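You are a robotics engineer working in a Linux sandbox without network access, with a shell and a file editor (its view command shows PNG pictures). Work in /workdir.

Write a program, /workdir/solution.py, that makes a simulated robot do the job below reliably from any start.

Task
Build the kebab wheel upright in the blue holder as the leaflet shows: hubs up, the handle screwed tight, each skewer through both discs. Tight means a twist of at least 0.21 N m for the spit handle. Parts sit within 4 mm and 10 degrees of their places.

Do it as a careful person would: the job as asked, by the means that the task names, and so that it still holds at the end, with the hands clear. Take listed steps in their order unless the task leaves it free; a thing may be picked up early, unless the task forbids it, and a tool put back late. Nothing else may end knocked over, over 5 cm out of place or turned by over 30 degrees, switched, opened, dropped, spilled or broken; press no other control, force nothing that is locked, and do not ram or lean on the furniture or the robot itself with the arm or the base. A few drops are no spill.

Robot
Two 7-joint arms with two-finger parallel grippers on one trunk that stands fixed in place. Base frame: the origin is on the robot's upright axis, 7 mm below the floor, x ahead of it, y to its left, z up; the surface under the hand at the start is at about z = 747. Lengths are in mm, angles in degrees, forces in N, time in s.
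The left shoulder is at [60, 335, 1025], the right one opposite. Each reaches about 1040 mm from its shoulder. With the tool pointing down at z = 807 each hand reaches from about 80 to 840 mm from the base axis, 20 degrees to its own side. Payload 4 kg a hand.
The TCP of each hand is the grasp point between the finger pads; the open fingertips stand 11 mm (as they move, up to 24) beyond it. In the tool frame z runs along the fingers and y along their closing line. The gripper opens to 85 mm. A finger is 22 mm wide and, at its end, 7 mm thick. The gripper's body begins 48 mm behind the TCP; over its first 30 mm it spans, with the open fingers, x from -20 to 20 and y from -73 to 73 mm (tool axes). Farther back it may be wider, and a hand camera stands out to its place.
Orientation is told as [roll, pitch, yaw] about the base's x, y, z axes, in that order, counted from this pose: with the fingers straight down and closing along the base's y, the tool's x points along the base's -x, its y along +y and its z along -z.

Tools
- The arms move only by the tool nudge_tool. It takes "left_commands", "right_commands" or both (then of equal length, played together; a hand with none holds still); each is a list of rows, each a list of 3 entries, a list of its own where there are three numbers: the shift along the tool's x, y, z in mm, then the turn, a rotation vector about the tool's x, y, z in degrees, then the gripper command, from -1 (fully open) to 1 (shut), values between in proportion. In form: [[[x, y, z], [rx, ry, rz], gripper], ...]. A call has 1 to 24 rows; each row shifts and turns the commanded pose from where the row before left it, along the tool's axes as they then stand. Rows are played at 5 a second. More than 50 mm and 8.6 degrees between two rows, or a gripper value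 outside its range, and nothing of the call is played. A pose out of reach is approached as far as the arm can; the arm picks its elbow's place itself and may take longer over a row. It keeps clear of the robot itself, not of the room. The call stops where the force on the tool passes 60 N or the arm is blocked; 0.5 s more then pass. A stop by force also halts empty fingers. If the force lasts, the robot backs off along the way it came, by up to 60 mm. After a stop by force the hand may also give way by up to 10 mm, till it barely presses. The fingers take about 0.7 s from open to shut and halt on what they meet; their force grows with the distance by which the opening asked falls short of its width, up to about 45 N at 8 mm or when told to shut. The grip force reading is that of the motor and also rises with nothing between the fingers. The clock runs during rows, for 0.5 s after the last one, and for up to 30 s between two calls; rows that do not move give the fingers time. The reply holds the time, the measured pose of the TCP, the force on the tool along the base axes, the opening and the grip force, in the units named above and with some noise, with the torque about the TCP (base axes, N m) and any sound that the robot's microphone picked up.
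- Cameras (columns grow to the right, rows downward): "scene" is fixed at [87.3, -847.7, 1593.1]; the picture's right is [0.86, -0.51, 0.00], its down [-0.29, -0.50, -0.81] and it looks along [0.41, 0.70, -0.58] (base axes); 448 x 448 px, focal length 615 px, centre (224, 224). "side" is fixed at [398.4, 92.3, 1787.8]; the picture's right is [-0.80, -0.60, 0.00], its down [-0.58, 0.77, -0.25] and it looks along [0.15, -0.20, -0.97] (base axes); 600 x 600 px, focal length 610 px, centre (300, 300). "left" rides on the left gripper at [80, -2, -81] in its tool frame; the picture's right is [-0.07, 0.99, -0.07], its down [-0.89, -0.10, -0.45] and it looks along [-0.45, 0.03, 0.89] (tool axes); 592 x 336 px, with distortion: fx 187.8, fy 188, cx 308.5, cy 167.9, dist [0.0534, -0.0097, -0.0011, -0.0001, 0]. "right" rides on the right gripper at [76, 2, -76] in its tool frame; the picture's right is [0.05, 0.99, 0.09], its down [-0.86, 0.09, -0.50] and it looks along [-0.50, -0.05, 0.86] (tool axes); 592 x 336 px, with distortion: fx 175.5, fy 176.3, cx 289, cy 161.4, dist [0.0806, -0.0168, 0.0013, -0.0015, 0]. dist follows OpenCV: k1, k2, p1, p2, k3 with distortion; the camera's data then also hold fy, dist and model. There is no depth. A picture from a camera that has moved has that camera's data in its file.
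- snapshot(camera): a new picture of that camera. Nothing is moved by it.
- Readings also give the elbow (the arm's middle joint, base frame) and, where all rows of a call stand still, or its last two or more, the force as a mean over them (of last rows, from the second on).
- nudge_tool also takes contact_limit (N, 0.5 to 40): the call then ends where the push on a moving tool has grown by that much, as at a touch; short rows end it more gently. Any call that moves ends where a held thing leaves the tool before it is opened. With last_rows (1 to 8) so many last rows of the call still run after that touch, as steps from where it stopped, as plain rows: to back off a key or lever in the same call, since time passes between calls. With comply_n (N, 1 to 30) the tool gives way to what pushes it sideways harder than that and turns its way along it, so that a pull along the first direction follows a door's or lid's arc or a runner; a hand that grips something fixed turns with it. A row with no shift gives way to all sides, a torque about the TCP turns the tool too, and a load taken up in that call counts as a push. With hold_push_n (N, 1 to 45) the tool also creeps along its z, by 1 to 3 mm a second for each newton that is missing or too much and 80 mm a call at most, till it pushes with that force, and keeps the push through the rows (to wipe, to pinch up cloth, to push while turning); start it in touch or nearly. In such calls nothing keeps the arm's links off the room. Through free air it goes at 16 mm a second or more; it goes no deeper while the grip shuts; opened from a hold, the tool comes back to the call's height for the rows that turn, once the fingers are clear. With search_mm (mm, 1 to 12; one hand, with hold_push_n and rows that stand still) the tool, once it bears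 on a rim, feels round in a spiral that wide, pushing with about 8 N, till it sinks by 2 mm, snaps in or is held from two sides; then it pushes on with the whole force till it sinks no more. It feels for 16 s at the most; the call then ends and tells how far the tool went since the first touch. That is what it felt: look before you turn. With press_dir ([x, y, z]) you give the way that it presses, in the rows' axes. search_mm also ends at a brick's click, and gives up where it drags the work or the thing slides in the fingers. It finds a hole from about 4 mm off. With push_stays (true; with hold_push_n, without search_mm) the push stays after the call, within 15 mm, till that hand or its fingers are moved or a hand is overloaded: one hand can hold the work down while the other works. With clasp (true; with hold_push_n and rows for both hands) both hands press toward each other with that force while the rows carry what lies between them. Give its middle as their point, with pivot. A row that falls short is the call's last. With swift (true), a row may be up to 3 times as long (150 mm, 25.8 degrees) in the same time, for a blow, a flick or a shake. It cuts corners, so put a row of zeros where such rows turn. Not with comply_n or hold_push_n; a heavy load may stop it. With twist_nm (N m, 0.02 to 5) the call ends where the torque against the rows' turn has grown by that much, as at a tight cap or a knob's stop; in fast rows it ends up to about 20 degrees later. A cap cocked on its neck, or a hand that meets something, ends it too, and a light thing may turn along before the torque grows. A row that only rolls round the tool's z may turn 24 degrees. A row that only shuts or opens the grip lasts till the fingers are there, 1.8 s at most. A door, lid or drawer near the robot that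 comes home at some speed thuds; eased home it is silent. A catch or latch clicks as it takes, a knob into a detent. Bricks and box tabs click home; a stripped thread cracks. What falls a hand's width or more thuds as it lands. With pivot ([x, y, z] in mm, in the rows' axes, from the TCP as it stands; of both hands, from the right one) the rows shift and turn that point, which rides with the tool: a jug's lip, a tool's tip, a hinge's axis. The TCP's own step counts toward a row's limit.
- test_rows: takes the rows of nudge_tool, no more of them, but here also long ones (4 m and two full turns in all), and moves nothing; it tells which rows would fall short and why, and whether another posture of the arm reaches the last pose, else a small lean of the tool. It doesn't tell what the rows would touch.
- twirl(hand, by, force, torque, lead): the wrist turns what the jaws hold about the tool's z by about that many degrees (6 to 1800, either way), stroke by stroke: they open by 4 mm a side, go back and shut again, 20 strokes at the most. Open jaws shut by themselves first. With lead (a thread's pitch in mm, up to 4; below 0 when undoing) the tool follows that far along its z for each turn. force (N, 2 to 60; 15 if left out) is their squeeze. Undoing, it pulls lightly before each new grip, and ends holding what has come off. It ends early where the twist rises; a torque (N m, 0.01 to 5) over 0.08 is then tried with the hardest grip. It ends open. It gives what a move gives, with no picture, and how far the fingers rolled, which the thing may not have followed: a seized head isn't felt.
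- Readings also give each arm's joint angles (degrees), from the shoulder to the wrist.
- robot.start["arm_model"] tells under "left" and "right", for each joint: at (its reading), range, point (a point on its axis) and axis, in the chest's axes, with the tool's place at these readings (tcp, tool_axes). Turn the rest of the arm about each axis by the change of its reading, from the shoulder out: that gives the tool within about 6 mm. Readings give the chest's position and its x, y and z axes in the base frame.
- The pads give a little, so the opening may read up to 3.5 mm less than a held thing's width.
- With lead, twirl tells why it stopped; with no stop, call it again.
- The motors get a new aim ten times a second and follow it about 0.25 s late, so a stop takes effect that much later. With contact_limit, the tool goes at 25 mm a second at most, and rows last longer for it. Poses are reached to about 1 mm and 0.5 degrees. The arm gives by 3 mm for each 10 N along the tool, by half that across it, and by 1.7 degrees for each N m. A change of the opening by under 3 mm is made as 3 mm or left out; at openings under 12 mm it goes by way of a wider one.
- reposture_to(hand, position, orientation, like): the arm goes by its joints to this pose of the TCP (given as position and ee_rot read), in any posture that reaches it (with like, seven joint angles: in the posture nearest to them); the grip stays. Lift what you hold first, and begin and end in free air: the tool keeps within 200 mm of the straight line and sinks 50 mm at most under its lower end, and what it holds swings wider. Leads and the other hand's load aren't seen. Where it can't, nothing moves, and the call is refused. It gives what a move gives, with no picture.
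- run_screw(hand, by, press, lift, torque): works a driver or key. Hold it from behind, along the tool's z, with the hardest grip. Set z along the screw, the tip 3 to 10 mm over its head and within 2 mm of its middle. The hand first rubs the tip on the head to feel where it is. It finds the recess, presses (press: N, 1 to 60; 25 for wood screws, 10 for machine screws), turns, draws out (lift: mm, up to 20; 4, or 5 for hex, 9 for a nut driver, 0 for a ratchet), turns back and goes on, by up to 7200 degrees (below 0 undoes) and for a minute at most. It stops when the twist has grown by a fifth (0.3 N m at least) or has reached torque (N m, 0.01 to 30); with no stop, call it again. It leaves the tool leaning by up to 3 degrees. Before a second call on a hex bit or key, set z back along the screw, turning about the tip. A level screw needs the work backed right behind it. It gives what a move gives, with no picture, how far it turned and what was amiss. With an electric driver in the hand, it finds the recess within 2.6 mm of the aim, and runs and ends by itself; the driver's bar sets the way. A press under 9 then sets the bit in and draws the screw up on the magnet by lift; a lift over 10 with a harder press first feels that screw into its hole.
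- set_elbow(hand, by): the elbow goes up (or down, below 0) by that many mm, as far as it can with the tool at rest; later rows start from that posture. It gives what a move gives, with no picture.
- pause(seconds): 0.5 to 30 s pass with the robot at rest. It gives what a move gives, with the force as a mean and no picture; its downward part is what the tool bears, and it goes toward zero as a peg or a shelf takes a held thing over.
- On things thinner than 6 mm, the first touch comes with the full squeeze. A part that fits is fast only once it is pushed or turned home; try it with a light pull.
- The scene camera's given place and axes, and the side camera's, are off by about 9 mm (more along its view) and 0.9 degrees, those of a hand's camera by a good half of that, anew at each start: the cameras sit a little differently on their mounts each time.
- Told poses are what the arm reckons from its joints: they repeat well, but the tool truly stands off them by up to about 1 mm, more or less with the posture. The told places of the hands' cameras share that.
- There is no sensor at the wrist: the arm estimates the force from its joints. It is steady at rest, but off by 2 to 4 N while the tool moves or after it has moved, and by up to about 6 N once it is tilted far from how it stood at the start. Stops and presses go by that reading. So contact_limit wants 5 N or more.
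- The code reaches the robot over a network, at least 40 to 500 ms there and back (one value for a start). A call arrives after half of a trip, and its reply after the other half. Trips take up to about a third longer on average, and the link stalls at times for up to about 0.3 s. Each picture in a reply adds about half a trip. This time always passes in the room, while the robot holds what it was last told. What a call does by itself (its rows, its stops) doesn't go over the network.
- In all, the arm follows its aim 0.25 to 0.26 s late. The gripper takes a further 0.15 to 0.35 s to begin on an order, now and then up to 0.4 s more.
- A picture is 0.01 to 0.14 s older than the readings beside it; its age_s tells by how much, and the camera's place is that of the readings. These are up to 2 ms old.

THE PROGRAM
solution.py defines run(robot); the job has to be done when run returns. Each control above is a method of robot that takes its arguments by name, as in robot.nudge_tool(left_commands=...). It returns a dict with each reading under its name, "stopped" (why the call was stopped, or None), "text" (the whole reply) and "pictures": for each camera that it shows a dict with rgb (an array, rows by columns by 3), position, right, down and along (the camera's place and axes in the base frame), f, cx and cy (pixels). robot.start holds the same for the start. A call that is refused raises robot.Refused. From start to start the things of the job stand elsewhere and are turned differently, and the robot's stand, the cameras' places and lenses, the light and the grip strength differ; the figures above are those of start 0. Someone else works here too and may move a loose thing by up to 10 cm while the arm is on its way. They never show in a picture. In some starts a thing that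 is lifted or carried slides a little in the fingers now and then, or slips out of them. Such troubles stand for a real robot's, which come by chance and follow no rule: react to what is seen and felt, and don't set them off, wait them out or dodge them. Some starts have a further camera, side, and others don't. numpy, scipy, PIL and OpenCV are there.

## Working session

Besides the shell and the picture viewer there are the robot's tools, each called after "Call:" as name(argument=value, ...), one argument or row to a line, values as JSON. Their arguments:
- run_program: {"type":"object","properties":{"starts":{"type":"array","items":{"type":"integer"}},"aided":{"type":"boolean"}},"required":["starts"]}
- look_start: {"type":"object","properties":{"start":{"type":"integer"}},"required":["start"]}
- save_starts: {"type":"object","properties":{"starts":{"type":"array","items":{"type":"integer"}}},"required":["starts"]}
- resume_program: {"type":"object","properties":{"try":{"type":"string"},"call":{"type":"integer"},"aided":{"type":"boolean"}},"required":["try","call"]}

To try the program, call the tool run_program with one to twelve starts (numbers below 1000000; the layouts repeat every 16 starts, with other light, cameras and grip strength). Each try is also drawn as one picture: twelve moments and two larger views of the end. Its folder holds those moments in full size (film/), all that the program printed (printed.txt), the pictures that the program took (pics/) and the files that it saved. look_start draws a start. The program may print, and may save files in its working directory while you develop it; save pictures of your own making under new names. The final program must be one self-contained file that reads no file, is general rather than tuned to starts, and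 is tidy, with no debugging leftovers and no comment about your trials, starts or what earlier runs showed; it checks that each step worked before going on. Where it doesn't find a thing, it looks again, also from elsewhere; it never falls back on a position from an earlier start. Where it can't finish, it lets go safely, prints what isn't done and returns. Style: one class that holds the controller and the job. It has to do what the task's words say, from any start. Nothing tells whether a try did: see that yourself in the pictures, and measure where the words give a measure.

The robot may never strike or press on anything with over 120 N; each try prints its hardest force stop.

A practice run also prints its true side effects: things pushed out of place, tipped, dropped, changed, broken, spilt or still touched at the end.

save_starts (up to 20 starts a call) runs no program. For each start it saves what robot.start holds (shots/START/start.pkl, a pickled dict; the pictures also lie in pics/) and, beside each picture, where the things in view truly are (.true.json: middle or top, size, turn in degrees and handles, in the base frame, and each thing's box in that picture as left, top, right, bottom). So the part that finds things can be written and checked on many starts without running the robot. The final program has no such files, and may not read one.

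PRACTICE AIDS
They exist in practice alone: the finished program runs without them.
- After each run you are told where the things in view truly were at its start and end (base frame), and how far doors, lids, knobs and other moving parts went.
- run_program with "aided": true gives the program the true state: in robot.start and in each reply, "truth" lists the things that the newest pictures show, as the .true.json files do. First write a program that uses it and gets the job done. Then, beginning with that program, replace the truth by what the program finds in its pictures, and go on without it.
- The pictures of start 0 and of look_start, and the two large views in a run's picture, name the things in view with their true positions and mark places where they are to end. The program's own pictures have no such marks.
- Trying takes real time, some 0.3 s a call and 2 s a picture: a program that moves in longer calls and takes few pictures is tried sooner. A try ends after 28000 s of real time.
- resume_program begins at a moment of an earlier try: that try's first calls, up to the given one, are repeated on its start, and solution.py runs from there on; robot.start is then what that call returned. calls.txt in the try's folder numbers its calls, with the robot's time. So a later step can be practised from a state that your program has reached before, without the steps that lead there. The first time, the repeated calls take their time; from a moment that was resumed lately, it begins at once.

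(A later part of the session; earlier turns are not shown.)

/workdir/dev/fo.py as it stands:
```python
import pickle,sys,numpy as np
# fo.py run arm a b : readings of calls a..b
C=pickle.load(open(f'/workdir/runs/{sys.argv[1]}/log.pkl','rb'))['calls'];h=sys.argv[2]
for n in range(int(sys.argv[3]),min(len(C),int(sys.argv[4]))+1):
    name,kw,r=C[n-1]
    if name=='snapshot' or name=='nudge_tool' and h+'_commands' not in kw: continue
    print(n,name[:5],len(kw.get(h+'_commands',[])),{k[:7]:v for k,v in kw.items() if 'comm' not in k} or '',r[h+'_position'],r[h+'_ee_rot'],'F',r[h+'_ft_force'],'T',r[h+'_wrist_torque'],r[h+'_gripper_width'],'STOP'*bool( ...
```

```bash
cd /workdir && sed -i "s/r\[h+'_gripper_width'\],'STOP'/r[h+'_gripper_width'],[round(q) for q in r[h+'_joint angles']] if len(sys.argv)>5 else '','STOP'/" dev/fo.py; sed -n '/> screw_handle/,/torque/p' runs/016_start2/diag.txt | cut -c1-160; python3 dev/fo.py 016_start2 right 186 207 j;python3 dev/fo.py 016_start2 left 190 207 j; echo; python3 dev/fo.py 016_start2 right 338 353 j;  echo; python3 dev/fo.py 016_start8 left 310 318 j; python3 dev/fo.py 016_start8 right 310 318 j
```

```text
 184   468 > screw_handle
 187   479  watch left [ -6. 116. 197.] az 82 tilt 57 cam -171 w 85.0 F [0.5, 0.0, 1.1]
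 189   479  sight 
                0.61 disc [  0.6   0.3 196.5] tilt 0.1 yaw 0.2 ERR [0.6 1.  1. ] ttilt 0 tyaw 0 
                0.59 handle [  0.2  -0.  235.3] tilt 0.2 yaw -14.9 ERR [0.2 0.7 0.8] ttilt 0 tyaw -16
 191   484  grip_handle 6.85 27.7 41.6
 192   488  torque 4.09 27.7
186 nudge 16  [679.7, -23.1, 1042.1] [0.1, 20.0, -108.5] F [-0.1, -0.5, 1.3] T [0.02, -0.17, 0.0] 38.0 [14, 48, -18, 39, -1, 81, 47] 
190 nudge 10  [680.5, -23.5, 995.6] [0.1, 19.9, -108.4] F [-1.4, -0.8, 2.2] T [0.12, -0.29, -0.11] 38.0 [13, 48, -18, 47, -1, 72, 48] 
191 nudge 2  [680.5, -23.4, 995.9] [0.1, 20.0, -108.4] F [-1.5, -0.8, 2.4] T [0.13, -0.3, -0.13] 27.7 [13, 48, -18, 47, -1, 72, 48] 
192 nudge 15 {'twist_n': 0.3} [676.9, -17.8, 995.4] [0.2, 20.0, 161.9] F [-1.4, -0.6, -1.1] T [0.25, -0.15, -0.04] 27.7 [40, 47, 16, 48, 3, 73, -49] 
193 nudge 2  [677.4, -18.9, 995.1] [0.2, 20.0, 161.9] F [-0.7, -1.8, -0.3] T [0.13, 0.02, -0.02] 38.4 [40, 47, 16, 48, 3, 73, -49] 
194 nudge 15  [680.3, -22.7, 995.6] [-0.1, 19.8, -108.6] F [-0.5, -1.9, 1.1] T [0.0, -0.03, 0.03] 38.4 [13, 49, -18, 46, -1, 73, 48] 
197 nudge 2  [680.3, -22.7, 995.9] [-0.1, 19.8, -108.6] F [-0.6, -1.8, 1.2] T [-0.01, -0.04, 0.01] 27.7 [13, 49, -18, 46, -1, 73, 48] 
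198 nudge 15 {'twist_n': 0.3} [677.3, -18.0, 995.6] [-0.3, 19.8, 161.3] F [1.2, -1.2, -0.1] T [0.08, 0.05, 0.1] 27.7 [39, 47, 16, 48, 3, 73, -49] 
199 nudge 2  [677.3, -18.0, 995.7] [-0.3, 19.8, 161.3] F [1.3, -1.6, -0.1] T [0.1, 0.05, 0.11] 38.4 [39, 47, 16, 48, 3, 73, -49] 
200 nudge 15  [680.7, -23.6, 995.8] [-0.2, 19.8, -108.7] F [-0.8, -1.2, 0.7] T [0.06, -0.21, -0.06] 38.4 [13, 49, -18, 46, -1, 73, 48] 
203 nudge 3  [680.3, -22.0, 995.2] [0.0, 19.6, -108.2] F [-0.8, -0.3, 2.0] T [-0.05, -0.15, 0.02] 38.4 [13, 49, -18, 46, -1, 73, 48] 
204 nudge 3  [679.4, -22.6, 995.2] [0.1, 19.6, -108.2] F [-0.9, 0.0, 1.3] T [-0.07, -0.12, 0.01] 38.4 [13, 49, -18, 46, -1, 73, 48] 
205 nudge 2  [679.6, -23.3, 995.1] [0.0, 19.5, -108.6] F [0.4, -0.7, 1.6] T [0.07, 0.05, 0.08] 27.7 [13, 49, -18, 46, -1, 73, 48] 
206 nudge 15 {'twist_n': 0.3} [676.7, -18.0, 994.7] [-0.3, 19.6, 161.6] F [0.1, -0.8, 0.7] T [0.23, -0.1, -0.04] 27.7 [39, 47, 15, 48, 3, 72, -49] 
207 nudge 2  [676.7, -17.9, 995.7] [-0.3, 19.6, 161.7] F [0.2, -1.5, 0.2] T [0.24, -0.11, -0.07] 38.4 [39, 47, 15, 48, 3, 73, -49] 

338 nudge 3  [679.9, -22.2, 990.0] [0.2, 19.9, -108.3] F [0.5, -1.6, 1.8] T [0.03, 0.04, -0.04] 38.4 [13, 48, -17, 48, -2, 71, 49] 
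339 nudge 3  [680.6, -23.1, 989.4] [-0.2, 19.6, -108.5] F [-0.4, -1.5, 1.8] T [0.09, -0.04, -0.17] 38.4 [13, 49, -17, 47, -2, 72, 49] 
340 nudge 2  [680.5, -23.1, 989.5] [-0.1, 19.6, -108.4] F [-0.7, -1.6, 1.8] T [0.09, -0.07, -0.17] 27.7 [13, 49, -17, 47, -2, 72, 49] 
341 nudge 15 {'twist_n': 0.3} [677.6, -21.2, 989.4] [-0.3, 19.6, -162.9] F [-0.5, -2.0, 0.2] T [0.29, -0.02, 0.12] 27.7 [30, 42, 4, 59, 1, 60, -10] STOP
342 nudge 2  [677.6, -21.1, 989.4] [-0.3, 19.6, -162.9] F [-0.4, -2.1, 0.3] T [0.29, -0.01, 0.12] 38.4 [30, 42, 4, 59, 1, 60, -10] 
343 nudge 10  [680.1, -23.1, 989.8] [0.0, 19.7, -108.2] F [-0.6, -1.5, 1.7] T [0.17, -0.13, 0.05] 38.4 [13, 49, -18, 47, -2, 72, 49] 
346 nudge 2  [680.1, -23.1, 990.1] [0.1, 19.7, -108.2] F [-0.5, -1.6, 1.9] T [0.17, -0.12, 0.06] 27.7 [13, 49, -18, 47, -2, 72, 49] 
347 nudge 3  [680.1, -23.2, 990.0] [0.0, 19.7, -111.5] F [-1.0, -0.2, 3.0] T [0.01, -0.07, -0.05] 27.7 [13, 48, -17, 49, -2, 70, 46] 
348 nudge 3  [679.7, -22.8, 990.0] [0.1, 19.7, -114.2] F [0.8, -0.7, 3.7] T [-0.12, 0.0, -0.06] 27.7 [14, 47, -16, 50, -2, 69, 43] 
349 nudge 3  [679.4, -23.0, 990.2] [0.1, 19.7, -117.1] F [1.2, -0.8, 0.7] T [0.09, 0.12, 0.03] 27.7 [14, 46, -15, 52, -2, 68, 40] 
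350 nudge 3  [679.5, -22.9, 990.2] [0.0, 19.7, -120.2] F [0.4, -2.9, 3.2] T [0.38, 0.11, 0.06] 27.7 [15, 46, -14, 53, -2, 66, 37] 
351 nudge 3  [679.2, -23.1, 990.2] [0.0, 19.8, -123.1] F [0.8, -1.1, 4.5] T [0.12, 0.26, 0.08] 27.7 [16, 45, -13, 54, -2, 65, 34] 
352 nudge 2  [678.7, -22.3, 988.9] [0.0, 19.8, -123.2] F [0.0, -1.0, 0.7] T [0.24, 0.09, -0.02] 38.4 [16, 45, -13, 54, -2, 65, 34] 
353 nudge 8  [670.5, -34.8, 1031.8] [0.0, 19.8, -123.1] F [-0.7, -1.3, 0.5] T [0.12, -0.04, -0.08] 38.4 [15, 42, -13, 52, -2, 70, 34] 

310 nudge 3  [558.1, 85.0, 994.8] [-0.2, -0.7, -82.0] F [-0.5, -1.2, 0.6] T [0.18, -0.07, 0.07] 27.5 [44, 38, 36, 67, -22, 82, -108] 
311 nudge 3  [558.1, 84.9, 994.8] [-0.2, -0.6, -85.2] F [0.2, -1.1, 0.9] T [0.12, 0.01, 0.07] 27.5 [44, 38, 35, 67, -22, 81, -106] 
312 nudge 3  [558.0, 84.7, 994.8] [-0.1, -0.6, -88.3] F [1.0, -1.9, 0.8] T [0.19, 0.17, 0.15] 27.5 [43, 38, 35, 66, -21, 81, -103] 
313 nudge 3  [558.3, 84.6, 994.7] [-0.2, -0.6, -91.4] F [-1.7, -0.6, -0.9] T [0.06, -0.03, 0.14] 27.5 [43, 38, 34, 66, -21, 81, -100] 
314 nudge 3  [558.0, 84.7, 994.7] [-0.2, -0.6, -93.8] F [3.6, -0.8, -0.5] T [0.01, 0.13, -0.03] 27.5 [42, 38, 33, 66, -21, 81, -98] 
315 nudge 3  [558.3, 84.5, 994.7] [-0.3, -0.5, -97.1] F [1.7, 0.3, 0.7] T [-0.22, -0.1, -0.02] 27.5 [42, 38, 32, 66, -20, 81, -95] 
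316 nudge 3  [558.3, 84.6, 994.7] [-0.3, -0.5, -100.4] F [-0.2, -1.2, 0.4] T [-0.01, -0.25, -0.13] 27.5 [42, 38, 32, 66, -20, 81, -92] 
317 nudge 3  [557.6, 85.1, 994.6] [0.0, -0.6, -103.2] F [2.2, -0.4, -0.2] T [-0.15, 0.17, 0.09] 27.5 [42, 38, 31, 66, -19, 81, -90] 
318 nudge 3  [558.1, 84.8, 994.8] [-0.2, -0.6, -106.3] F [0.2, -0.5, 1.1] T [-0.13, -0.4, 0.13] 27.5 [41, 38, 30, 66, -19, 81, -87] 
```

```bash
cd /workdir && ls && wc -l src/*.py && cat build.sh env.sh && cat /tmp/fake_out.txt | tail -30
```

```text
__pycache__
build.sh
dev
env.sh
main.py
p
pics
runs
shots
solution.py
src
src_ctx3
start0
view
  134 src/a_geom.py
  107 src/b_things.py
  246 src/c_arm.py
  388 src/d_vision.py
  209 src/e_ctrl.py
  208 src/f_find.py
  236 src/g_hand.py
  195 src/h_job.py
    4 src/z_run.py
 1727 total
#!/bin/bash
cd /workdir; cat src/*.py > main.py; cp main.py solution.py
if [ -n "$1" ]; then cat dev/rec.py "$@" >> solution.py; fi
python3 -m py_compile solution.py
export OMP_NUM_THREADS=1 OPENBLAS_NUM_THREADS=1
The wheel is built; its handle took 0.40 N m.
2 72 sim 1077 aside 0 elbow 2 strokes 27
The wheel is built; its handle took 0.40 N m.
3 303 sim 936 aside 0 elbow 3 strokes 15
The wheel is built; its handle took 0.40 N m.
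8 142 sim 1018 aside 1 elbow 3 strokes 15
The wheel is built; its handle took 0.40 N m.
9 137 sim 1041 aside 1 elbow 3 strokes 15
The wheel is built; its handle took 0.40 N m.
10 88 sim 1042 aside 1 elbow 2 strokes 15
The wheel is built; its handle took 0.40 N m.
11 128 sim 975 aside 0 elbow 3 strokes 15
The wheel is built; its handle took 0.40 N m.
0 119 sim 1010 aside 1 elbow 2 strokes 15
The wheel is built; its handle took 0.40 N m.
1 268 sim 978 aside 1 elbow 1 strokes 15
The wheel is built; its handle took 0.40 N m.
4 164 sim 964 aside 0 elbow 2 strokes 15
The wheel is built; its handle took 0.40 N m.
5 114 sim 987 aside 1 elbow 2 strokes 15
Setback: the left hand has no free way
The wheel is built; its handle took 0.40 N m.
6 112 sim 1003 aside 1 elbow 2 strokes 15
The wheel is built; its handle took 0.40 N m.
7 115 sim 1011 aside 1 elbow 1 strokes 15
```

```bash
cd /workdir && cat src/h_job.py src/z_run.py
```

```text
    # ------------------------------------------------------------ screwing the handle

    def stroke(self, grasping, angle, step=7.5):
        """The path on which the hand, from its grasp, screws the handle down by an angle."""
        axis, centre = self.discs[1].pose[:3, 2], moved(grasping, SCREW_PINCH)
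        return [shift(-axis * PITCH * part / 360) @ turn(-axis * part, centre) @ grasping
                for part in np.arange(0, angle + 1, step)]

    def reach_handle(self):
        """Brings a hand over the handle on its stud. Returns the arm, its grasp on two flats and its stroke."""
        handle, options = self.handle, []
        standing = frame(seat_of(handle.place)[:3, 3], self.discs[1].pose[:3, 2], handle.pose[:3, 0])
        for arm, tilt, angle in itertools.product(self.arms, range(-30, 41, 10), (180, 135, 90, 45)):
            grasps = spun(standing, HANDLE) @ shift(Z * 27) @ leaning(0, tilt) @ shift(-SCREW_PINCH)
            chains = np.array([[shift(Z * 45) @ grasp, *self.stroke(grasp, angle + 15, 15)] for grasp in grasps])
            costs = self.costs(arm, chains, SCREW_OPENING, ignore=[handle, self.rod])
            options += [(cost + abs(tilt) / 5 + 500 / angle, arm, chain, angle) for cost, chain in zip(costs, chains)]
        for cost, arm, chain, angle in sorted(options, key=lambda option: option[0]):
            path = np.isfinite(cost) and self.route(arm, chain)
            if path:
                self.set_opening(arm, SCREW_OPENING)
                self.follow(arm, path)
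                self.watch([self.other(arm)], moved(standing, grid([0], [0], [-25, 0, 25])),
                           lambda rays: ((rays[:, 2] - 0.3) / 0.15) ** 2,
                           [Record(kind=gripper(FULLY_OPEN), pose=pose) for pose in chain], self.things)
                return arm, chain[1], angle
        raise Trouble("no hand can turn the handle")

    def grip_handle(self, arm, grasp):
        """Grips the handle where it is seen, and returns the gap that is left under it."""
        handle, disc = self.handle, self.discs[1]
        self.sight(arm, [disc, handle])
        gap = np.clip((inv(disc.pose) @ handle.pose)[2, 3] - DISC.length, 0, THREAD)
        handle.pose = frame(moved(disc.pose, Z * (DISC.length + gap)), disc.pose[:3, 2], handle.pose[:3, 0])
        grasping = shift(moved(handle.pose, Z * 27) - moved(grasp, SCREW_PINCH)) @ grasp
        self.settle(arm, grasping, 0.8, 2)
        self.set_opening(arm, 0)
        if abs(self.width(arm) - HANDLE.width) > 5:
            self.set_opening(arm, SCREW_OPENING)
            raise self.lose(handle, "is not on its stud")
        return gap

    def torque(self, arm):
        """The torque that the hand feels against screwing the handle down."""
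        force, torque = (np.array(self.reading[arm.name + key]) for key in ("_ft_force", "_wrist_torque"))
        return (torque - np.cross(self.tool(arm)[:3, :3] @ SCREW_PINCH, force)) @ self.discs[1].pose[:3, 2]

    def tighten(self, arm, path, idle):
        """Turns step by step till the twist is well over tight, and returns the greatest steady twist."""
        felt, twist = [], 0.0
        for pose in path[1:]:
            self.follow(arm, glide(self.tool(arm), pose))
            felt.append(self.torque(arm) - idle)
            twist = max(twist, sum(felt[-4:]) / 4)
            if twist > WELL_TIGHT:
                break
        return twist

    def screw_handle(self):
        """Runs the handle down its thread stroke by stroke, then tightens it."""
        arm, grasp, angle = self.reach_handle()
        idle, twists, snug = [0.0], [], False
        for turned_so_far in range(0, 12 * 360, angle):
            gap = self.grip_handle(arm, grasp)
            path = self.stroke(self.tool(arm), angle)
            if snug:
                twists.append(self.tighten(arm, self.stroke(path[0], min(angle, 90), 3), np.mean(idle)))
            elif self.play(arm, path, twist_nm=0.3) or turned_so_far > 360 * THREAD / PITCH:
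                snug = gap < 3
            elif gap > 1.5:
                idle.append(self.torque(arm))
            end = self.tool(arm)
            self.handle.pose = end @ inv(path[0]) @ self.handle.pose
            self.set_opening(arm, SCREW_OPENING)
            self.twist = twists[-1] if twists else 0.0
            if self.twist > (WELL_TIGHT if len(twists) < 3 else TIGHT) or len(twists) == 8:
                self.handle.place = atop(self.discs[1], DISC.length, 0)
                break
            back = path[norm(turn_of(path @ inv(end)), axis=1).argmin()::-1]
            self.follow(arm, through([self.tool(arm), *back], swing=8.4))
        self.follow(arm, glide(self.tool(arm), self.tool(arm) @ shift(-Z * 45), stride=9))
        if not twists:
            raise Trouble("the handle doesn't screw down")

    # ------------------------------------------------------------ the job

    def future_wheel(self):
        return [Record(kind=model, pose=self.holder.pose @ shift(Z * (SOCKET_FLOOR + height)))
                for model, height in ((ROD, 0), (DISC, COLLAR_TOP), (DISC, SLEEVE_TOP))]

    def fit_rod(self):
        """Stands the rod in the holder, having moved aside what could not be taken once the wheel stands."""
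        wheel = self.future_wheel()
        for part, height in (self.handle, SLEEVE_TOP + DISC.length + THREAD), (self.discs[1], SLEEVE_TOP):
            placing = self.placing_costs(part, atop(wheel[0], height, ROD.length - height))
            if self.hardship(part, part.pose, placing, wheel) > 15 + 2 * self.setbacks and self.setbacks < 4:
                self.shift_aside(part, placing)
                self.park_both()
        self.install(self.rod, atop(self.holder, SOCKET_FLOOR, SOCKET_MOUTH - SOCKET_FLOOR))

    def fit_skewer(self):
        """Threads a fallen skewer where it goes best, or else one into the hardest of the free holes."""
        loose = [skewer for skewer in self.skewers if not skewer.place]
        taken = [skewer.place.hole for skewer in self.skewers if skewer.place]
        holes = [Record(base=self.discs[1], hole=hole, travel=SKEWER_SHAFT, targets=self.discs)
                 for hole in range(6) if hole not in taken]
        tables = {hole: self.placing_costs(loose[0], hole) for hole in holes}
        skewer = next((skewer for skewer in loose if not upright(skewer.pose)), None)
        if skewer:
            hole = min(holes, key=lambda hole: (self.hardship(skewer, skewer.pose, tables[hole]),
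                                                np.isinf(tables[hole]).sum()))
        else:
            hole = max(holes, key=lambda hole: tables[hole].min())
            skewer = min(loose, key=lambda skewer: self.hardship(skewer, skewer.pose, tables[hole]))
        self.install(skewer, hole)

    def inspect(self):
        """Looks the finished wheel over from three sides."""
        views = self.examine(moved(self.holder.pose, lathe((46, 70), (46, 240), sides=6)), self.parts, 3)
        for part in self.parts[1:]:
            part.pose = matching(seat_of(part.place), part.pose, part.kind)
            if part.kind is DISC:
                self.track(views, part)
            fit(views, [part], self.things, [self.leeway(part)], (4, 3, 2, 2))
            if agreement(views, part, self.things) < 0.15 or not sits(part, part.place):
                if part in self.skewers:
                    raise self.lose(part, "is not seen in its place")
                raise Trouble(f"the {part.kind.name} is not seen in its place")
        self.inspected = True

    def to_do(self):
        """The steps that are left, in the leaflet's order, by name."""
        if not self.parts:
            return {"find the parts and build the wheel": self.survey}
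        steps = {} if self.rod.place else {"stand the rod in the holder": self.fit_rod}
        for name, part, height in (("lower disc", self.discs[0], COLLAR_TOP),
                                   ("sleeve", self.sleeve, COLLAR_TOP + DISC.length),
                                   ("upper disc", self.discs[1], SLEEVE_TOP)):
            if not part.place:
                steps[f"put on the {name}"] = partial(self.install, part, atop(self.rod, height, ROD.length - height))
        if not self.handle.place:
            stud = atop(self.discs[1], DISC.length + THREAD, THREAD)
            steps["put on the handle"] = partial(self.install, self.handle, stud)
        if not self.handle.place or self.handle.place.travel:
            steps["screw the handle tight"] = self.screw_handle
        loose = sum(not skewer.place for skewer in self.skewers)
        if loose:
            steps[f"thread {loose} of the skewers"] = self.fit_skewer
        if not self.inspected:
            steps["check the wheel"] = self.inspect
        return steps

    def get_ready(self):
        """Gets both hands empty and out of the way, and finds again what has been lost."""
        for arm in self.arms:
            if arm.load:
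                self.park(self.other(arm))
                self.put(arm, arm.load.haunts[self.setbacks % 2])
        self.park_both()
        for part in self.parts:
            if part not in self.things:
                self.refind(part)
        if self.parts:
            self.headroom = HEADROOM
            if not self.bore_known:
                self.find_bore()

    def stand_back(self):
        """Lowers what is still held till it rests, lets go, and takes the hands away."""
        for arm in self.arms:
            if arm.load:
                drop = self.bench - self.tool(arm)[2, 3]
                with suppress(Trouble):
                    self.play(arm, glide(self.tool(arm), shift(Z * drop) @ self.tool(arm), stride=5), contact_limit=7)
            if arm.load:
                self.let_go(arm)
        for arm in self.arms * 2:
            with suppress(Trouble):
                self.park(arm)

    def build(self):
        for _ in range(MOST_STEPS):
            if not self.to_do() or self.setbacks == MOST_SETBACKS:
                break
            try:
                self.get_ready()
                next(iter(self.to_do().values()))()
                self.setbacks = 0
            except (Trouble, self.robot.Refused) as trouble:
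                print(f"Setback: {trouble}")
                self.setbacks += 1
        self.stand_back()
        left = [*self.to_do()] + (["make sure that the handle is tight"] if self.twist < TIGHT else [])
        print("Not done: " + "; ".join(left) if left else f"The wheel is built; its handle took {self.twist:.2f} N m.")


def run(robot):
    KebabWheel(robot).build()
```

```bash
cd /workdir && cat src/a_geom.py src/b_things.py src/c_arm.py
```

```text
"""Builds the kebab wheel in the blue holder with two arms and their hand cameras.

Things are found and measured by fitting their known outlines to the edges in
the pictures. Lengths are in mm, angles in degrees, poses are 4 x 4 matrices.
"""
import itertools
from contextlib import suppress
from functools import lru_cache, partial

import cv2
import numpy as np
from numpy.linalg import inv, norm
from scipy.spatial import ConvexHull
from scipy.spatial.transform import Rotation

X, Y, Z = np.eye(3)


class Record:
    """A bundle of named values."""

    def __init__(self, **values):
        vars(self).update(values)


# ---------------------------------------------------------------- geometry

def unit(v):
    return v / np.maximum(norm(v, axis=-1, keepdims=True), 1e-9)


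def heading(v):
    return np.degrees(np.arctan2(v[1], v[0]))


def toward(azimuth, elevation=0.0):
    a, e = np.radians([azimuth, elevation])
    return np.array([np.cos(a) * np.cos(e), np.sin(a) * np.cos(e), np.sin(e)])


def wrap(angle, period=360.0):
    return (angle + period / 2) % period - period / 2


def angle_between(a, b):
    return np.degrees(np.arccos(np.clip(unit(a) @ unit(b), -1, 1)))


def shift(v):
    pose = np.eye(4)
    pose[:3, 3] = v
    return pose


def turn(rotvec, about=(0, 0, 0)):
    pose = np.eye(4)
    pose[:3, :3] = cv2.Rodrigues(np.radians(np.asarray(rotvec, float)))[0]
    pose[:3, 3] = about - pose[:3, :3] @ about
    return pose


def turn_of(pose):
    return Rotation.from_matrix(pose[..., :3, :3]).as_rotvec(degrees=True)


def frame(origin, z, x):
    """The pose at origin with the given z axis and its x axis as near to x as can be."""
    pose = shift(origin)
    z = unit(np.asarray(z, float))
    y = unit(np.cross(z, x))
    pose[:3, :3] = np.column_stack([np.cross(y, z), y, z])
    return pose


def moved(pose, points):
    return np.asarray(points) @ pose[:3, :3].T + pose[:3, 3]


def leaning(azimuth, tilt, roll=0.0):
    """A tool whose wrist leans toward azimuth; without roll its camera is on that side."""
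    return turn(Z * azimuth) @ turn(Y * tilt) @ turn(Z * roll) @ turn(X * 180)


def ring(radius, z, sides=32, at=(0, 0), phase=0.0):
    a = np.radians(phase + np.arange(sides) * 360 / sides)
    return np.column_stack([at[0] + radius * np.cos(a), at[1] + radius * np.sin(a), np.full(sides, z)])


def lathe(*profile, **how):
    """The corners of a convex body of rotation or prism, from (radius, z) pairs."""
    return np.vstack([ring(radius, z, **how) for radius, z in profile])


def grid(*axes):
    return np.stack(np.meshgrid(*axes, indexing="ij"), -1).reshape(-1, len(axes)).astype(float)


def solid(corners):
    centre = (corners.min(0) + corners.max(0)) / 2
    return Record(planes=np.unique(ConvexHull(corners).equations.round(5), axis=0), corners=corners,
                  centre=centre, radius=norm(corners - centre, axis=1).max())


def outside(body, points):
    """How far points lie outside a convex solid, at least."""
    return (points @ body.planes[:, :3].T + body.planes[:, 3]).max(-1)


def shape(bodies, holes=(), step=1.5):
    """Convex solids and points along their edges; holes are (rim corners, face normal)."""
    def along(a, b, first, second, sharp, index):
        count = max(1, round(norm(b - a) / step))
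        return [[*(a + (b - a) * (i + 0.5) / count), *unit(b - a), *first, *second, sharp, index]
                for i in range(count)]

    solids, rows = [solid(corners) for corners in bodies], []
    for index, corners in enumerate(bodies):
        hull = ConvexHull(corners)
        for face, k in itertools.product(range(hull.nsimplex), range(3)):
            first, second = hull.equations[[face, hull.neighbors[face, k]], :3]
            if face < hull.neighbors[face, k] and first @ second < 0.9999:
                ends = corners[np.delete(hull.simplices[face], k)]
                rows += along(*ends, first, second, first @ second < 0.6, index)
    rows = np.array(rows)
    aside = 0.3 * unit(rows[:, 6:9] - rows[:, 9:12])
    free = [(rows[:, 13] == index) | (outside(body, rows[:, :3] + sign * aside) > 0)
            for index, body in enumerate(solids) for sign in (1, -1)]
    rows = rows[np.all(free, 0)].tolist()
    for corners, normal in holes:
        for a, b in zip(corners, np.roll(corners, 1, 0)):
            rows += along(a, b, normal, normal, True, -1)
    rows = np.array(rows)
    return Record(solids=solids, points=rows[:, :3], tangents=rows[:, 3:6], first=rows[:, 6:9],
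                  second=rows[:, 9:12], sharp=rows[:, 12] > 0, body=rows[:, 13].astype(int))


# ---------------------------------------------------------------- the things

HOLE_CIRCLE = [46 * toward(60 * i) for i in range(6)]
SOCKET_MOUTH, SOCKET_FLOOR = 46.0, 10.0
COLLAR_TOP, SLEEVE_TOP, PLATE = 58.0, 177.0, 2.5
SKEWER_SHAFT = 135.0
PITCH, THREAD = 1.25, 8.0
SEATED = 4.0


def kind(name, bodies, holes=(), step=1.5, period=0, **facts):
    """A sort of thing. Its z axis runs from its foot to its top; it repeats every period degrees."""
    outline = shape(bodies, holes, step)
    points = outline.points[np.unique(outline.points // 4, axis=0, return_index=True)[1]]
    return Record(name=name, period=period, length=max(corners[:, 2].max() for corners in bodies),
                  balls=np.column_stack([points, np.zeros(len(points))]), **vars(outline), **facts)


def middle(thing):
    return moved(thing.pose, Z * thing.kind.length / 2)


def upright(pose):
    return pose[2, 2] > 0.9


def end_over_end(thing):
    return thing.pose @ turn(X * 180, Z * thing.kind.length / 2)


def turned(pose, end, step):
    return [turn(Z * yaw) @ pose for yaw in np.arange(0, end, step)]


def lying(height, middle, slope=0.0):
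    return frame(Z * height, toward(0, slope), Y) @ shift(-Z * middle)


HOLDER = kind(
    "holder", [grid([-50, 50], [-32, 32], [0, 9]), lathe((20, 9), (20, SOCKET_MOUTH))],
    [(ring(7.5, SOCKET_MOUTH, 6), Z), (ring(20.1, 9), Z)], period=180,
    colour="blue", spots=grid([-40, 40], [-15, 15], [9]), rests=turned(np.eye(4), 180, 10))
ROD = kind(
    "spit rod", [lathe((4.6, 0), (7, 2.5), (7, 190.5), (4.4, 194.5), sides=6),
                 lathe((12.8, 49), (12.8, COLLAR_TOP)), lathe((3.8, 194.5), (3.8, 209), (1.8, 212), sides=16)],
    period=60, colour="steel", spots=grid([0], [0], [20, 80, 100, 120, 140, 160, 180]), width=14, slack=10,
    rests=turned(lying(24.5, 106), 360, 4), attitudes=[lying(10.4, 106, -2.9)])
DISC = kind(
    "skewer disc", [lathe((43.1, 0), (43.1, PLATE), sides=48), lathe((12, PLATE), (12, 19))]
    + [lathe((11.5, 0), (11.5, PLATE), sides=24, at=at) for at in HOLE_CIRCLE],
    [(ring(7.5, 19, 6), Z), (ring(7.5, 0, 6), -Z)]
    + [(ring(3.45, z, 14, at), face) for at in HOLE_CIRCLE for z, face in ((PLATE, Z), (0, -Z))],
    period=60, colour="steel", spots=ring(30, PLATE, 8), width=24, slack=14, rests=turned(np.eye(4), 60, 7.5),
    attitudes=[np.eye(4)])
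SLEEVE = kind(
    "spacer sleeve", [lathe((10.4, 0), (10.4, 100))], [(ring(7.8, 100), Z), (ring(7.8, 0), -Z)],
    colour="brass", spots=grid([0], [0], range(10, 91, 20)), width=21, slack=16, rests=[shift(Z * 8)],
    attitudes=[np.eye(4), lying(10.4, 50)])
HANDLE = kind(
    "spit handle", [lathe((12.8, 0), (14.7, 4), (14.7, 40.5), (11.6, 45), sides=8, phase=22.5)], period=45,
    colour="black", spots=grid([-6, 6], [0], [8, 22, 36]), width=27, slack=11,
    rests=turned(lying(13.7, 22.5), 180, 15), attitudes=[np.eye(4), lying(13.7, 22.5)])
SKEWER = kind(
    "kebab skewer", [lathe((6.4, SKEWER_SHAFT), (6.4, 167), (4.6, 170), sides=24),
                     lathe((0.5, 0), (2, 7), (2, SKEWER_SHAFT), sides=12)],
    colour="maroon", spots=grid([0], [0], [146, 154, 162]), width=13, slack=12, rests=[shift(Z * 6)],
    attitudes=[lying(4.2, 85, 2.5)])
BLOCK = kind("skewer block", [grid([-65, 65], [-43, 43], [0, 50.5])], step=3, period=180, colour=None)
SLOTS = grid([-46, 0, 46], [-25, 25], [6])
RACK = kind(
    "block of skewers", [BLOCK.solids[0].corners] + [slot + SKEWER.solids[0].corners for slot in SLOTS], step=3,
    colour="maroon", spots=SLOTS + Z * 154, rests=turned(np.eye(4), 180, 6))
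CRADLE = kind(
    "rod rest", [grid([-97, 97], [-21.6, 21.6], [0, 6])]
    + [grid([x - 5.8, x + 5.8], [side * 11.6, side * 21.6], [6, 24]) for x in (-85.4, 62.4) for side in (1, -1)],
    step=2, period=360, colour=None)
PEG = kind("sleeve peg", [lathe((21.7, 0), (21.7, 8)), lathe((6, 8), (6, 50))], colour=None)
LEAFLET = kind(
    "leaflet", [np.vstack([grid([0, 190], [-210, 210], [0]), grid([134], [-210, 210], [265])])], step=6,
    period=360, colour="steel", spots=moved(turn(Y * 26.8), grid([0], range(-190, 191, 76), [10, 60, 150])),
    rests=turned(turn(Z * -20), 41, 2))


def atop(base, height, travel):
    """A place in the wheel, on the axis of another thing; the part slides so far down to it."""
    return Record(base=base, hole=None, height=height, travel=travel, targets=[base])


def anywhere(pose, travel=0):
    """A place that is no part of the wheel."""
    return Record(base=Record(pose=pose), hole=None, height=0, travel=travel, targets=[])


def seat_of(place):
    """The pose of a part in its place. A skewer's runs through a hole in each of its two targets."""
    if place.hole is None:
        return place.base.pose @ shift(Z * place.height)
    top = moved(place.base.pose, HOLE_CIRCLE[place.hole] + Z * PLATE)
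    below = min(moved(place.targets[0].pose, HOLE_CIRCLE), key=lambda hole: norm(hole - top))
    return frame(top, top - below, X) @ shift(-Z * SKEWER_SHAFT)


def sits(part, place, tolerance=SEATED):
    seated = Record(kind=part.kind, pose=seat_of(place))
    return norm(middle(part) - middle(seated)) < tolerance and angle_between(part.pose[:3, 2], seated.pose[:3, 2]) < 5


# ---------------------------------------------------------------- the arms

WRIST, UPPER_ARM, FOREARM = 309.3, 421.0, 314.5
STRETCH, FOLD = 722.0, 290.0
EASY_POSTURE = [0, 15, 0, 85, 0, 80, 150]
FOREARM_ROLL = 135
FULLY_OPEN, LET_GO, HOVER = 85.0, 9.0, 25.0


def fingertip(opening):
    """How far the fingertips stand beyond the TCP."""
    return np.sqrt(57.15 ** 2 - (opening / 2 - 5.2) ** 2) - 32.7


@lru_cache(None)
def gripper(opening):
    """The hand in its tool frame: convex solids, and balls that cover them."""
    y, tip = opening / 2, fingertip(opening)
    pad = grid([-11, 11], [y, y + 7.5], [tip - 38, tip])
    back = np.vstack([grid([-11, 11], [y + 7, y + 14], [tip - 38, tip - 12]), grid([-11, 11], [y + 7], [tip - 5])])
    links = np.vstack([grid([-14, 14], [y, y + 16], [tip - 37]), grid([-14, 14], [y + 33], [tip - 45]),
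                       grid([-20, 20], [y - 1, y + 14], [tip - 46]), grid([-20, 20], [5, 20], [-85]),
                       grid([-14, 14], [45, 66 + y / 6], [tip - 90, tip - 103])])
    bodies = [(corners * [1, side, 1], spacing, radius) for side in (1, -1)
              for corners, spacing, radius in ((pad, 7.6, 0), (back, 9, 1), (links, 14, 3))]
    bodies += [(grid([-21, 21], [-43, 43], [-100, -48]), 13, 2), (grid([38, 110], [-27, 27], [-125, -72]), 18, 4),
               (grid([-58, -30], [-24, 24], [-125, -80]), 18, 4), (grid([30, 88], [-50, 50], [-178, -143]), 20, 5)]
    solids, balls = [], [[0, 0, z, 41] for z in range(-115, -300, -25)] + [[0, 0, -95, 36]]
    for corners, spacing, radius in bodies:
        solids.append(solid(corners))
        inner = grid(*(np.linspace(a, b, int(np.ceil((b - a) / spacing)) + 1)
                       for a, b in zip(corners.min(0), corners.max(0))))
        depth = -outside(solids[-1], inner)
        skin = np.unique(np.vstack([corners, inner[(depth > -3) & (depth < 0.6 * spacing)]]), axis=0)
        balls += np.column_stack([skin, np.full(len(skin), radius)]).tolist()
    solids.append(solid(lathe((41, -85), (45, -350), sides=10)))
    return Record(solids=solids, balls=np.array(balls))


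def pad_edges(*lines):
    """The edges of the open finger pads that the hand's own camera sees, from one pad's pairs of ends."""
    ends = np.vstack([np.multiply(lines, [1, side, 1]) for side in (1, -1)])
    points = np.vstack([np.linspace(a, b, 16) for a, b in ends])
    faces = np.tile(X, (len(points), 1))
    return Record(name="finger pads", colour=None, length=0, solids=[], points=points, first=faces, second=faces,
                  tangents=np.repeat(unit(ends[:, 1] - ends[:, 0]), 16, 0), sharp=np.ones(len(points), bool))


OPEN_PADS = pad_edges([(-7, 42.3, 10.1), (8, 42.3, 10.1)], [(-10.9, 42.7, 5), (-10.9, 42.7, -15)],
                      [(10, 44, 9), (10, 48.5, 9)], [(10.7, 49.6, 7), (10.7, 49.6, -2)])


def spun(pose, model):
    """The poses in which a part of this kind is the same as in the given one."""
    return np.array([pose @ turn(Z * spin) for spin in np.arange(0, 360, model.period or 15)])


def hold(model, dislike, height, tilt, depth, aside=0.0, roll=0, spin=0, width=None):
    """A way to grasp a part, as the tool's poses in its frame; its axis crosses the pads depth behind their tips.

    A hold with an infinite dislike serves to move the part but not to fit it.
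    """
    width = width or model.width
    pose = shift(Z * height) @ leaning(spin, tilt) @ shift([-aside, 0, depth - fingertip(width)]) @ turn(Z * roll)
    return Record(poses=spun(np.eye(4), model) @ pose, width=width, dislike=dislike + roll / 90)


def loose_holds(model, *heights):
    """Holds by which a long part can be moved from wherever it has fallen."""
    return [hold(model, np.inf, height, tilt, 4, roll=roll)
            for height in heights for tilt in (60, 90, 120) for roll in (0, 180)]


HOLDS = {
    ROD: [hold(ROD, abs(tilt - 65) / 10 + dislike, height, tilt, depth, spin=spin, roll=roll)
          for height, tilt in ((92, 50), (95, 65), (80, 78), (120, 78), (130, 90)) for roll in (0, 180)
          for dislike, depth, spin in ((0, 9, 30), (3, 3, 30), (1.5, 7, 42), (1.5, 7, 18), (3, 3, 0))]
    + loose_holds(ROD, 30, 106, 165),
    DISC: [hold(DISC, dislike, 13, tilt, 5, 3, roll, spin) for spin in (0, 20, 40)
           for dislike, tilt, roll in ((1.5, 20, 0), (0.5, 30, 0), (0.5, 40, 0), (1, 58, 180))],
    SLEEVE: [hold(SLEEVE, abs(tilt - 45) / 20 + (12 - depth) / 2, 72, tilt, depth)
             for tilt in (30, 45, 60, 75, 90) for depth in (12, 8, 3)] + loose_holds(SLEEVE, 20, 50, 80),
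    HANDLE: [hold(HANDLE, tilt / 20 if tilt < 100 else np.inf, 22.5, tilt, depth, roll=roll, spin=spin)
             for tilt, depth, spin in [(15, 6, 0), (30, 6, 0), (45, 5, 0), (60, 7, 0), (75, 8, 0), (90, 9, 0),
                                       (110, 8, 0), (135, 5, 0)] for roll in (0, 180)]
    + [hold(HANDLE, np.inf, 22.5, 90, 4, roll=roll, spin=spin, width=45) for roll in (90, 270) for spin in (0, 22.5)],
    SKEWER: [hold(SKEWER, abs(tilt - 30) / 20, 154, tilt, 8) for tilt in (15, 25, 35, 45, 55, 65, 80)]
    + [hold(SKEWER, 5, 155, tilt, depth) for tilt, depth in ((80, 2.5), (90, 4))] + loose_holds(SKEWER, 152)}

SCREW_PINCH, SCREW_OPENING = Z * (fingertip(HANDLE.width) - 12), HANDLE.width + HANDLE.slack


def reach_for(origin, grasp):
    """The tool's poses on its way to a grasp on a part in a place, and with the part out of there."""
    seat = seat_of(origin)
    grasp, lift = seat @ grasp, seat[:3, 2] * origin.travel + Z * 12
    return np.stack([grasp @ shift(-Z * 55), grasp @ shift(-Z * 25), grasp, shift(lift) @ grasp], -3)


def lower_to(seated, travel):
    """The tool's poses on its way down to where its part is seated, and back."""
    return np.stack([shift(Z * (travel + HOVER)) @ seated, shift(Z * travel / 2) @ seated, seated,
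                     seated @ shift(-Z * 45)], -3)


def outlooks(count=20000):
    """Many orientations of the tool, each with a point in front of its camera."""
    draws = np.random.default_rng(0).uniform([0, 0, 0, -0.6, -0.45, 135], [360, 95, 360, 0.6, 0.25, 290], (count, 6))
    return (np.array([leaning(*angles) for angles in draws[:, :3]]),
            np.column_stack([draws[:, 3:5], np.ones(count)]) * draws[:, 5:])


def matching(pose, other, model):
    """Of the poses in which a part of this kind is the same as in the given one, the nearest to the other."""
    spin = heading((inv(pose) @ other)[:, 0])
    return pose @ turn(Z * (spin - wrap(spin, model.period) if model.period else spin))


def linkage(model, chest):
    """The arm's joints in the base frame. The forearm's roll is kept short of turning the wrist over."""
    axes = unit(np.array(model["axis"])) @ chest[:3, :3].T
    x, _, z = model["tool_axes"]
    points, limits = moved(chest, model["point"]), np.array(model["range"]).T
    limits[:, 4] = -FOREARM_ROLL, FOREARM_ROLL
    return Record(axes=axes, points=points, at=np.array(model["at"]), limits=limits,
                  tool=chest @ frame(model["tcp"], z, x), shoulder=points[1])


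def forward(links, joints):
    """The tool's pose, and each joint's place and axis, at these joint angles."""
    pose, points, axes = np.eye(4), [], []
    for axis, point, angle in zip(links.axes, links.points, joints - links.at):
        points.append(pose[:3, :3] @ point + pose[:3, 3])
        axes.append(pose[:3, :3] @ axis)
        pose = pose @ turn(axis * angle, point)
    return pose @ links.tool, np.array(points), np.array(axes)


def postures(links, joints, path, margin=5):
    """The joint angles that the arm goes through along a path, or None if it would reach an end of its range."""
    low, high = links.limits + [[margin], [-margin]]
    low, high, result = np.minimum(low, joints - 1), np.maximum(high, joints + 1), []
    for goal in path:
        for _ in range(8):
            pose, points, axes = forward(links, joints)
            error = np.r_[(goal[:3, 3] - pose[:3, 3]) / 500, cv2.Rodrigues(goal[:3, :3] @ pose[:3, :3].T)[0][:, 0]]
            if norm(error) < 0.003:
                break
            slopes = np.vstack([np.cross(axes, pose[:3, 3] - points).T / 500, axes.T])
            step = np.degrees(slopes.T @ np.linalg.solve(slopes @ slopes.T + 1e-4 * np.eye(6), error))
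            joints = joints + step / max(1, abs(step).max() / 12)
        else:
            return None
        if (joints < low).any() or (joints > high).any():
            return None
        result.append(joints)
    return result


def wrist_of(pose):
    return pose[..., :3, 3] - WRIST * pose[..., :3, 2]


def within_reach(links, pose):
    """The pose, drawn in toward the shoulder as far as need be."""
    span = wrist_of(pose) - links.shoulder
    level = np.sqrt(max((STRETCH - 15) ** 2 - span[2] ** 2, 1))
    return shift(np.r_[span[:2], 0] * min(0, level / norm(span[:2]) - 1)) @ pose


def raised_elbow(links, poses):
    """Where the elbow is for these tool poses when it is as high as can be."""
    span = wrist_of(poses) - links.shoulder
    length, ahead = norm(span, axis=-1, keepdims=True), unit(span)
    reach = (UPPER_ARM ** 2 - FOREARM ** 2 + length ** 2) / (2 * length)
    rise = np.sqrt(np.maximum(UPPER_ARM ** 2 - reach ** 2, 0))
    return links.shoulder + reach * ahead + rise * unit(Z - ahead[..., 2:] * ahead)


def strain(links, poses):
    """How awkward tool poses are with the elbow up: 0 is easy, infinite is out of reach."""
    span = wrist_of(poses) - links.shoulder
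    length, forearm = norm(span, axis=-1), unit(wrist_of(poses) - raised_elbow(links, poses))
    bend = np.degrees(np.arccos(np.clip((forearm * poses[..., :3, 2]).sum(-1), -1, 1)))
    excess = [(length - 670) / 40, (370 - length) / 60, (bend - 90) / 15, (35 - bend) / 12,
              (poses[..., 2, 2] - forearm[..., 2]) / 0.4, (abs(span[..., 1]) - 300) / 80]
    return np.where((length > STRETCH) | (length < FOLD) | (bend > 110), np.inf, (np.maximum(excess, 0) ** 2).sum(0))


def glide(start, goal, long_way=False, stride=24.0, swing=7.0):
    """Poses from start to goal: the TCP on a straight line, the roll either way round."""
    change = inv(start) @ goal
    x, y, z, w = Rotation.from_matrix(change[:3, :3]).as_quat()
    roll = wrap(2 * np.degrees(np.arctan2(z, w)))
    tilt = turn_of(change @ turn(-Z * roll))
    roll -= long_way * np.copysign(360, roll)
    count = int(max(norm(change[:3, 3]) / stride, np.hypot(norm(tilt) * 1.4, roll) / swing)) + 1
    return [start @ shift(change[:3, 3] * u) @ turn(tilt * u) @ turn(Z * roll * u)
            for u in np.arange(1, count + 1) / count]


def through(stops, **pace):
    return [pose for a, b in zip(stops, stops[1:]) if not np.allclose(a, b) for pose in glide(a, b, **pace)]


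def windings(links, joints, chain):
    """The ways round, short or long, by which the wrist gets to a chain of poses and along it."""
    start, onward = forward(links, joints)[0], [chain[0]] + through(chain, stride=40)
    return [long_way for long_way in (False, True) if postures(
        links, joints, [within_reach(links, pose) for pose in glide(start, chain[0], long_way, 50, 12)] + onward, 7)]


def arch(links, start, goal, rise, long_way):
    """A path that crosses over at a height above its lower end."""
    height = min(start[2, 3], goal[2, 3]) + rise
    first, last = (within_reach(links, shift(Z * (height - pose[2, 3])) @ pose) if pose[2, 3] < height else pose
                   for pose in (start, goal))
    between = [within_reach(links, pose) for pose in glide(first, last, long_way, 29, 8)[:-1]]
    return through([start, first, *between, last, goal], stride=30, swing=8.4) or [goal]


def clearance(balls, things):
    """The least gap between each set of balls (x, y, z, radius) and the things, up to 40 mm."""
    flat = balls.reshape(-1, 4)
    gaps = np.full(len(flat), 40.0)
    for thing in things:
        centres = np.array([body.centre for body in thing.kind.solids])
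        size = max(norm(body.centre - centres[0]) + body.radius for body in thing.kind.solids)
        offset = flat[:, :3] - moved(thing.pose, centres[0])
        near = np.flatnonzero(np.einsum("ij,ij->i", offset, offset) < (size + flat[:, 3] + 40) ** 2)
        local = moved(inv(thing.pose), flat[near, :3])
        for body in thing.kind.solids if len(near) else ():
            gap = norm(local - body.centre, axis=1) - body.radius
            close = gap - flat[near, 3] < 25
            gap[close] = np.maximum(gap[close], outside(body, local[close]))
            gaps[near] = np.minimum(gaps[near], gap - flat[near, 3])
    return gaps.reshape(balls.shape[:-1]).min(-1)


def carried(poses, balls):
    """Balls given in the tool frame, at each of the poses."""
    poses = np.asarray(poses)
    centres = balls[:, :3] @ poses[:, :3, :3].transpose(0, 2, 1) + poses[:, None, :3, 3]
    return np.concatenate([centres, np.broadcast_to(balls[:, 3:], (len(poses), len(balls), 1))], -1)
```

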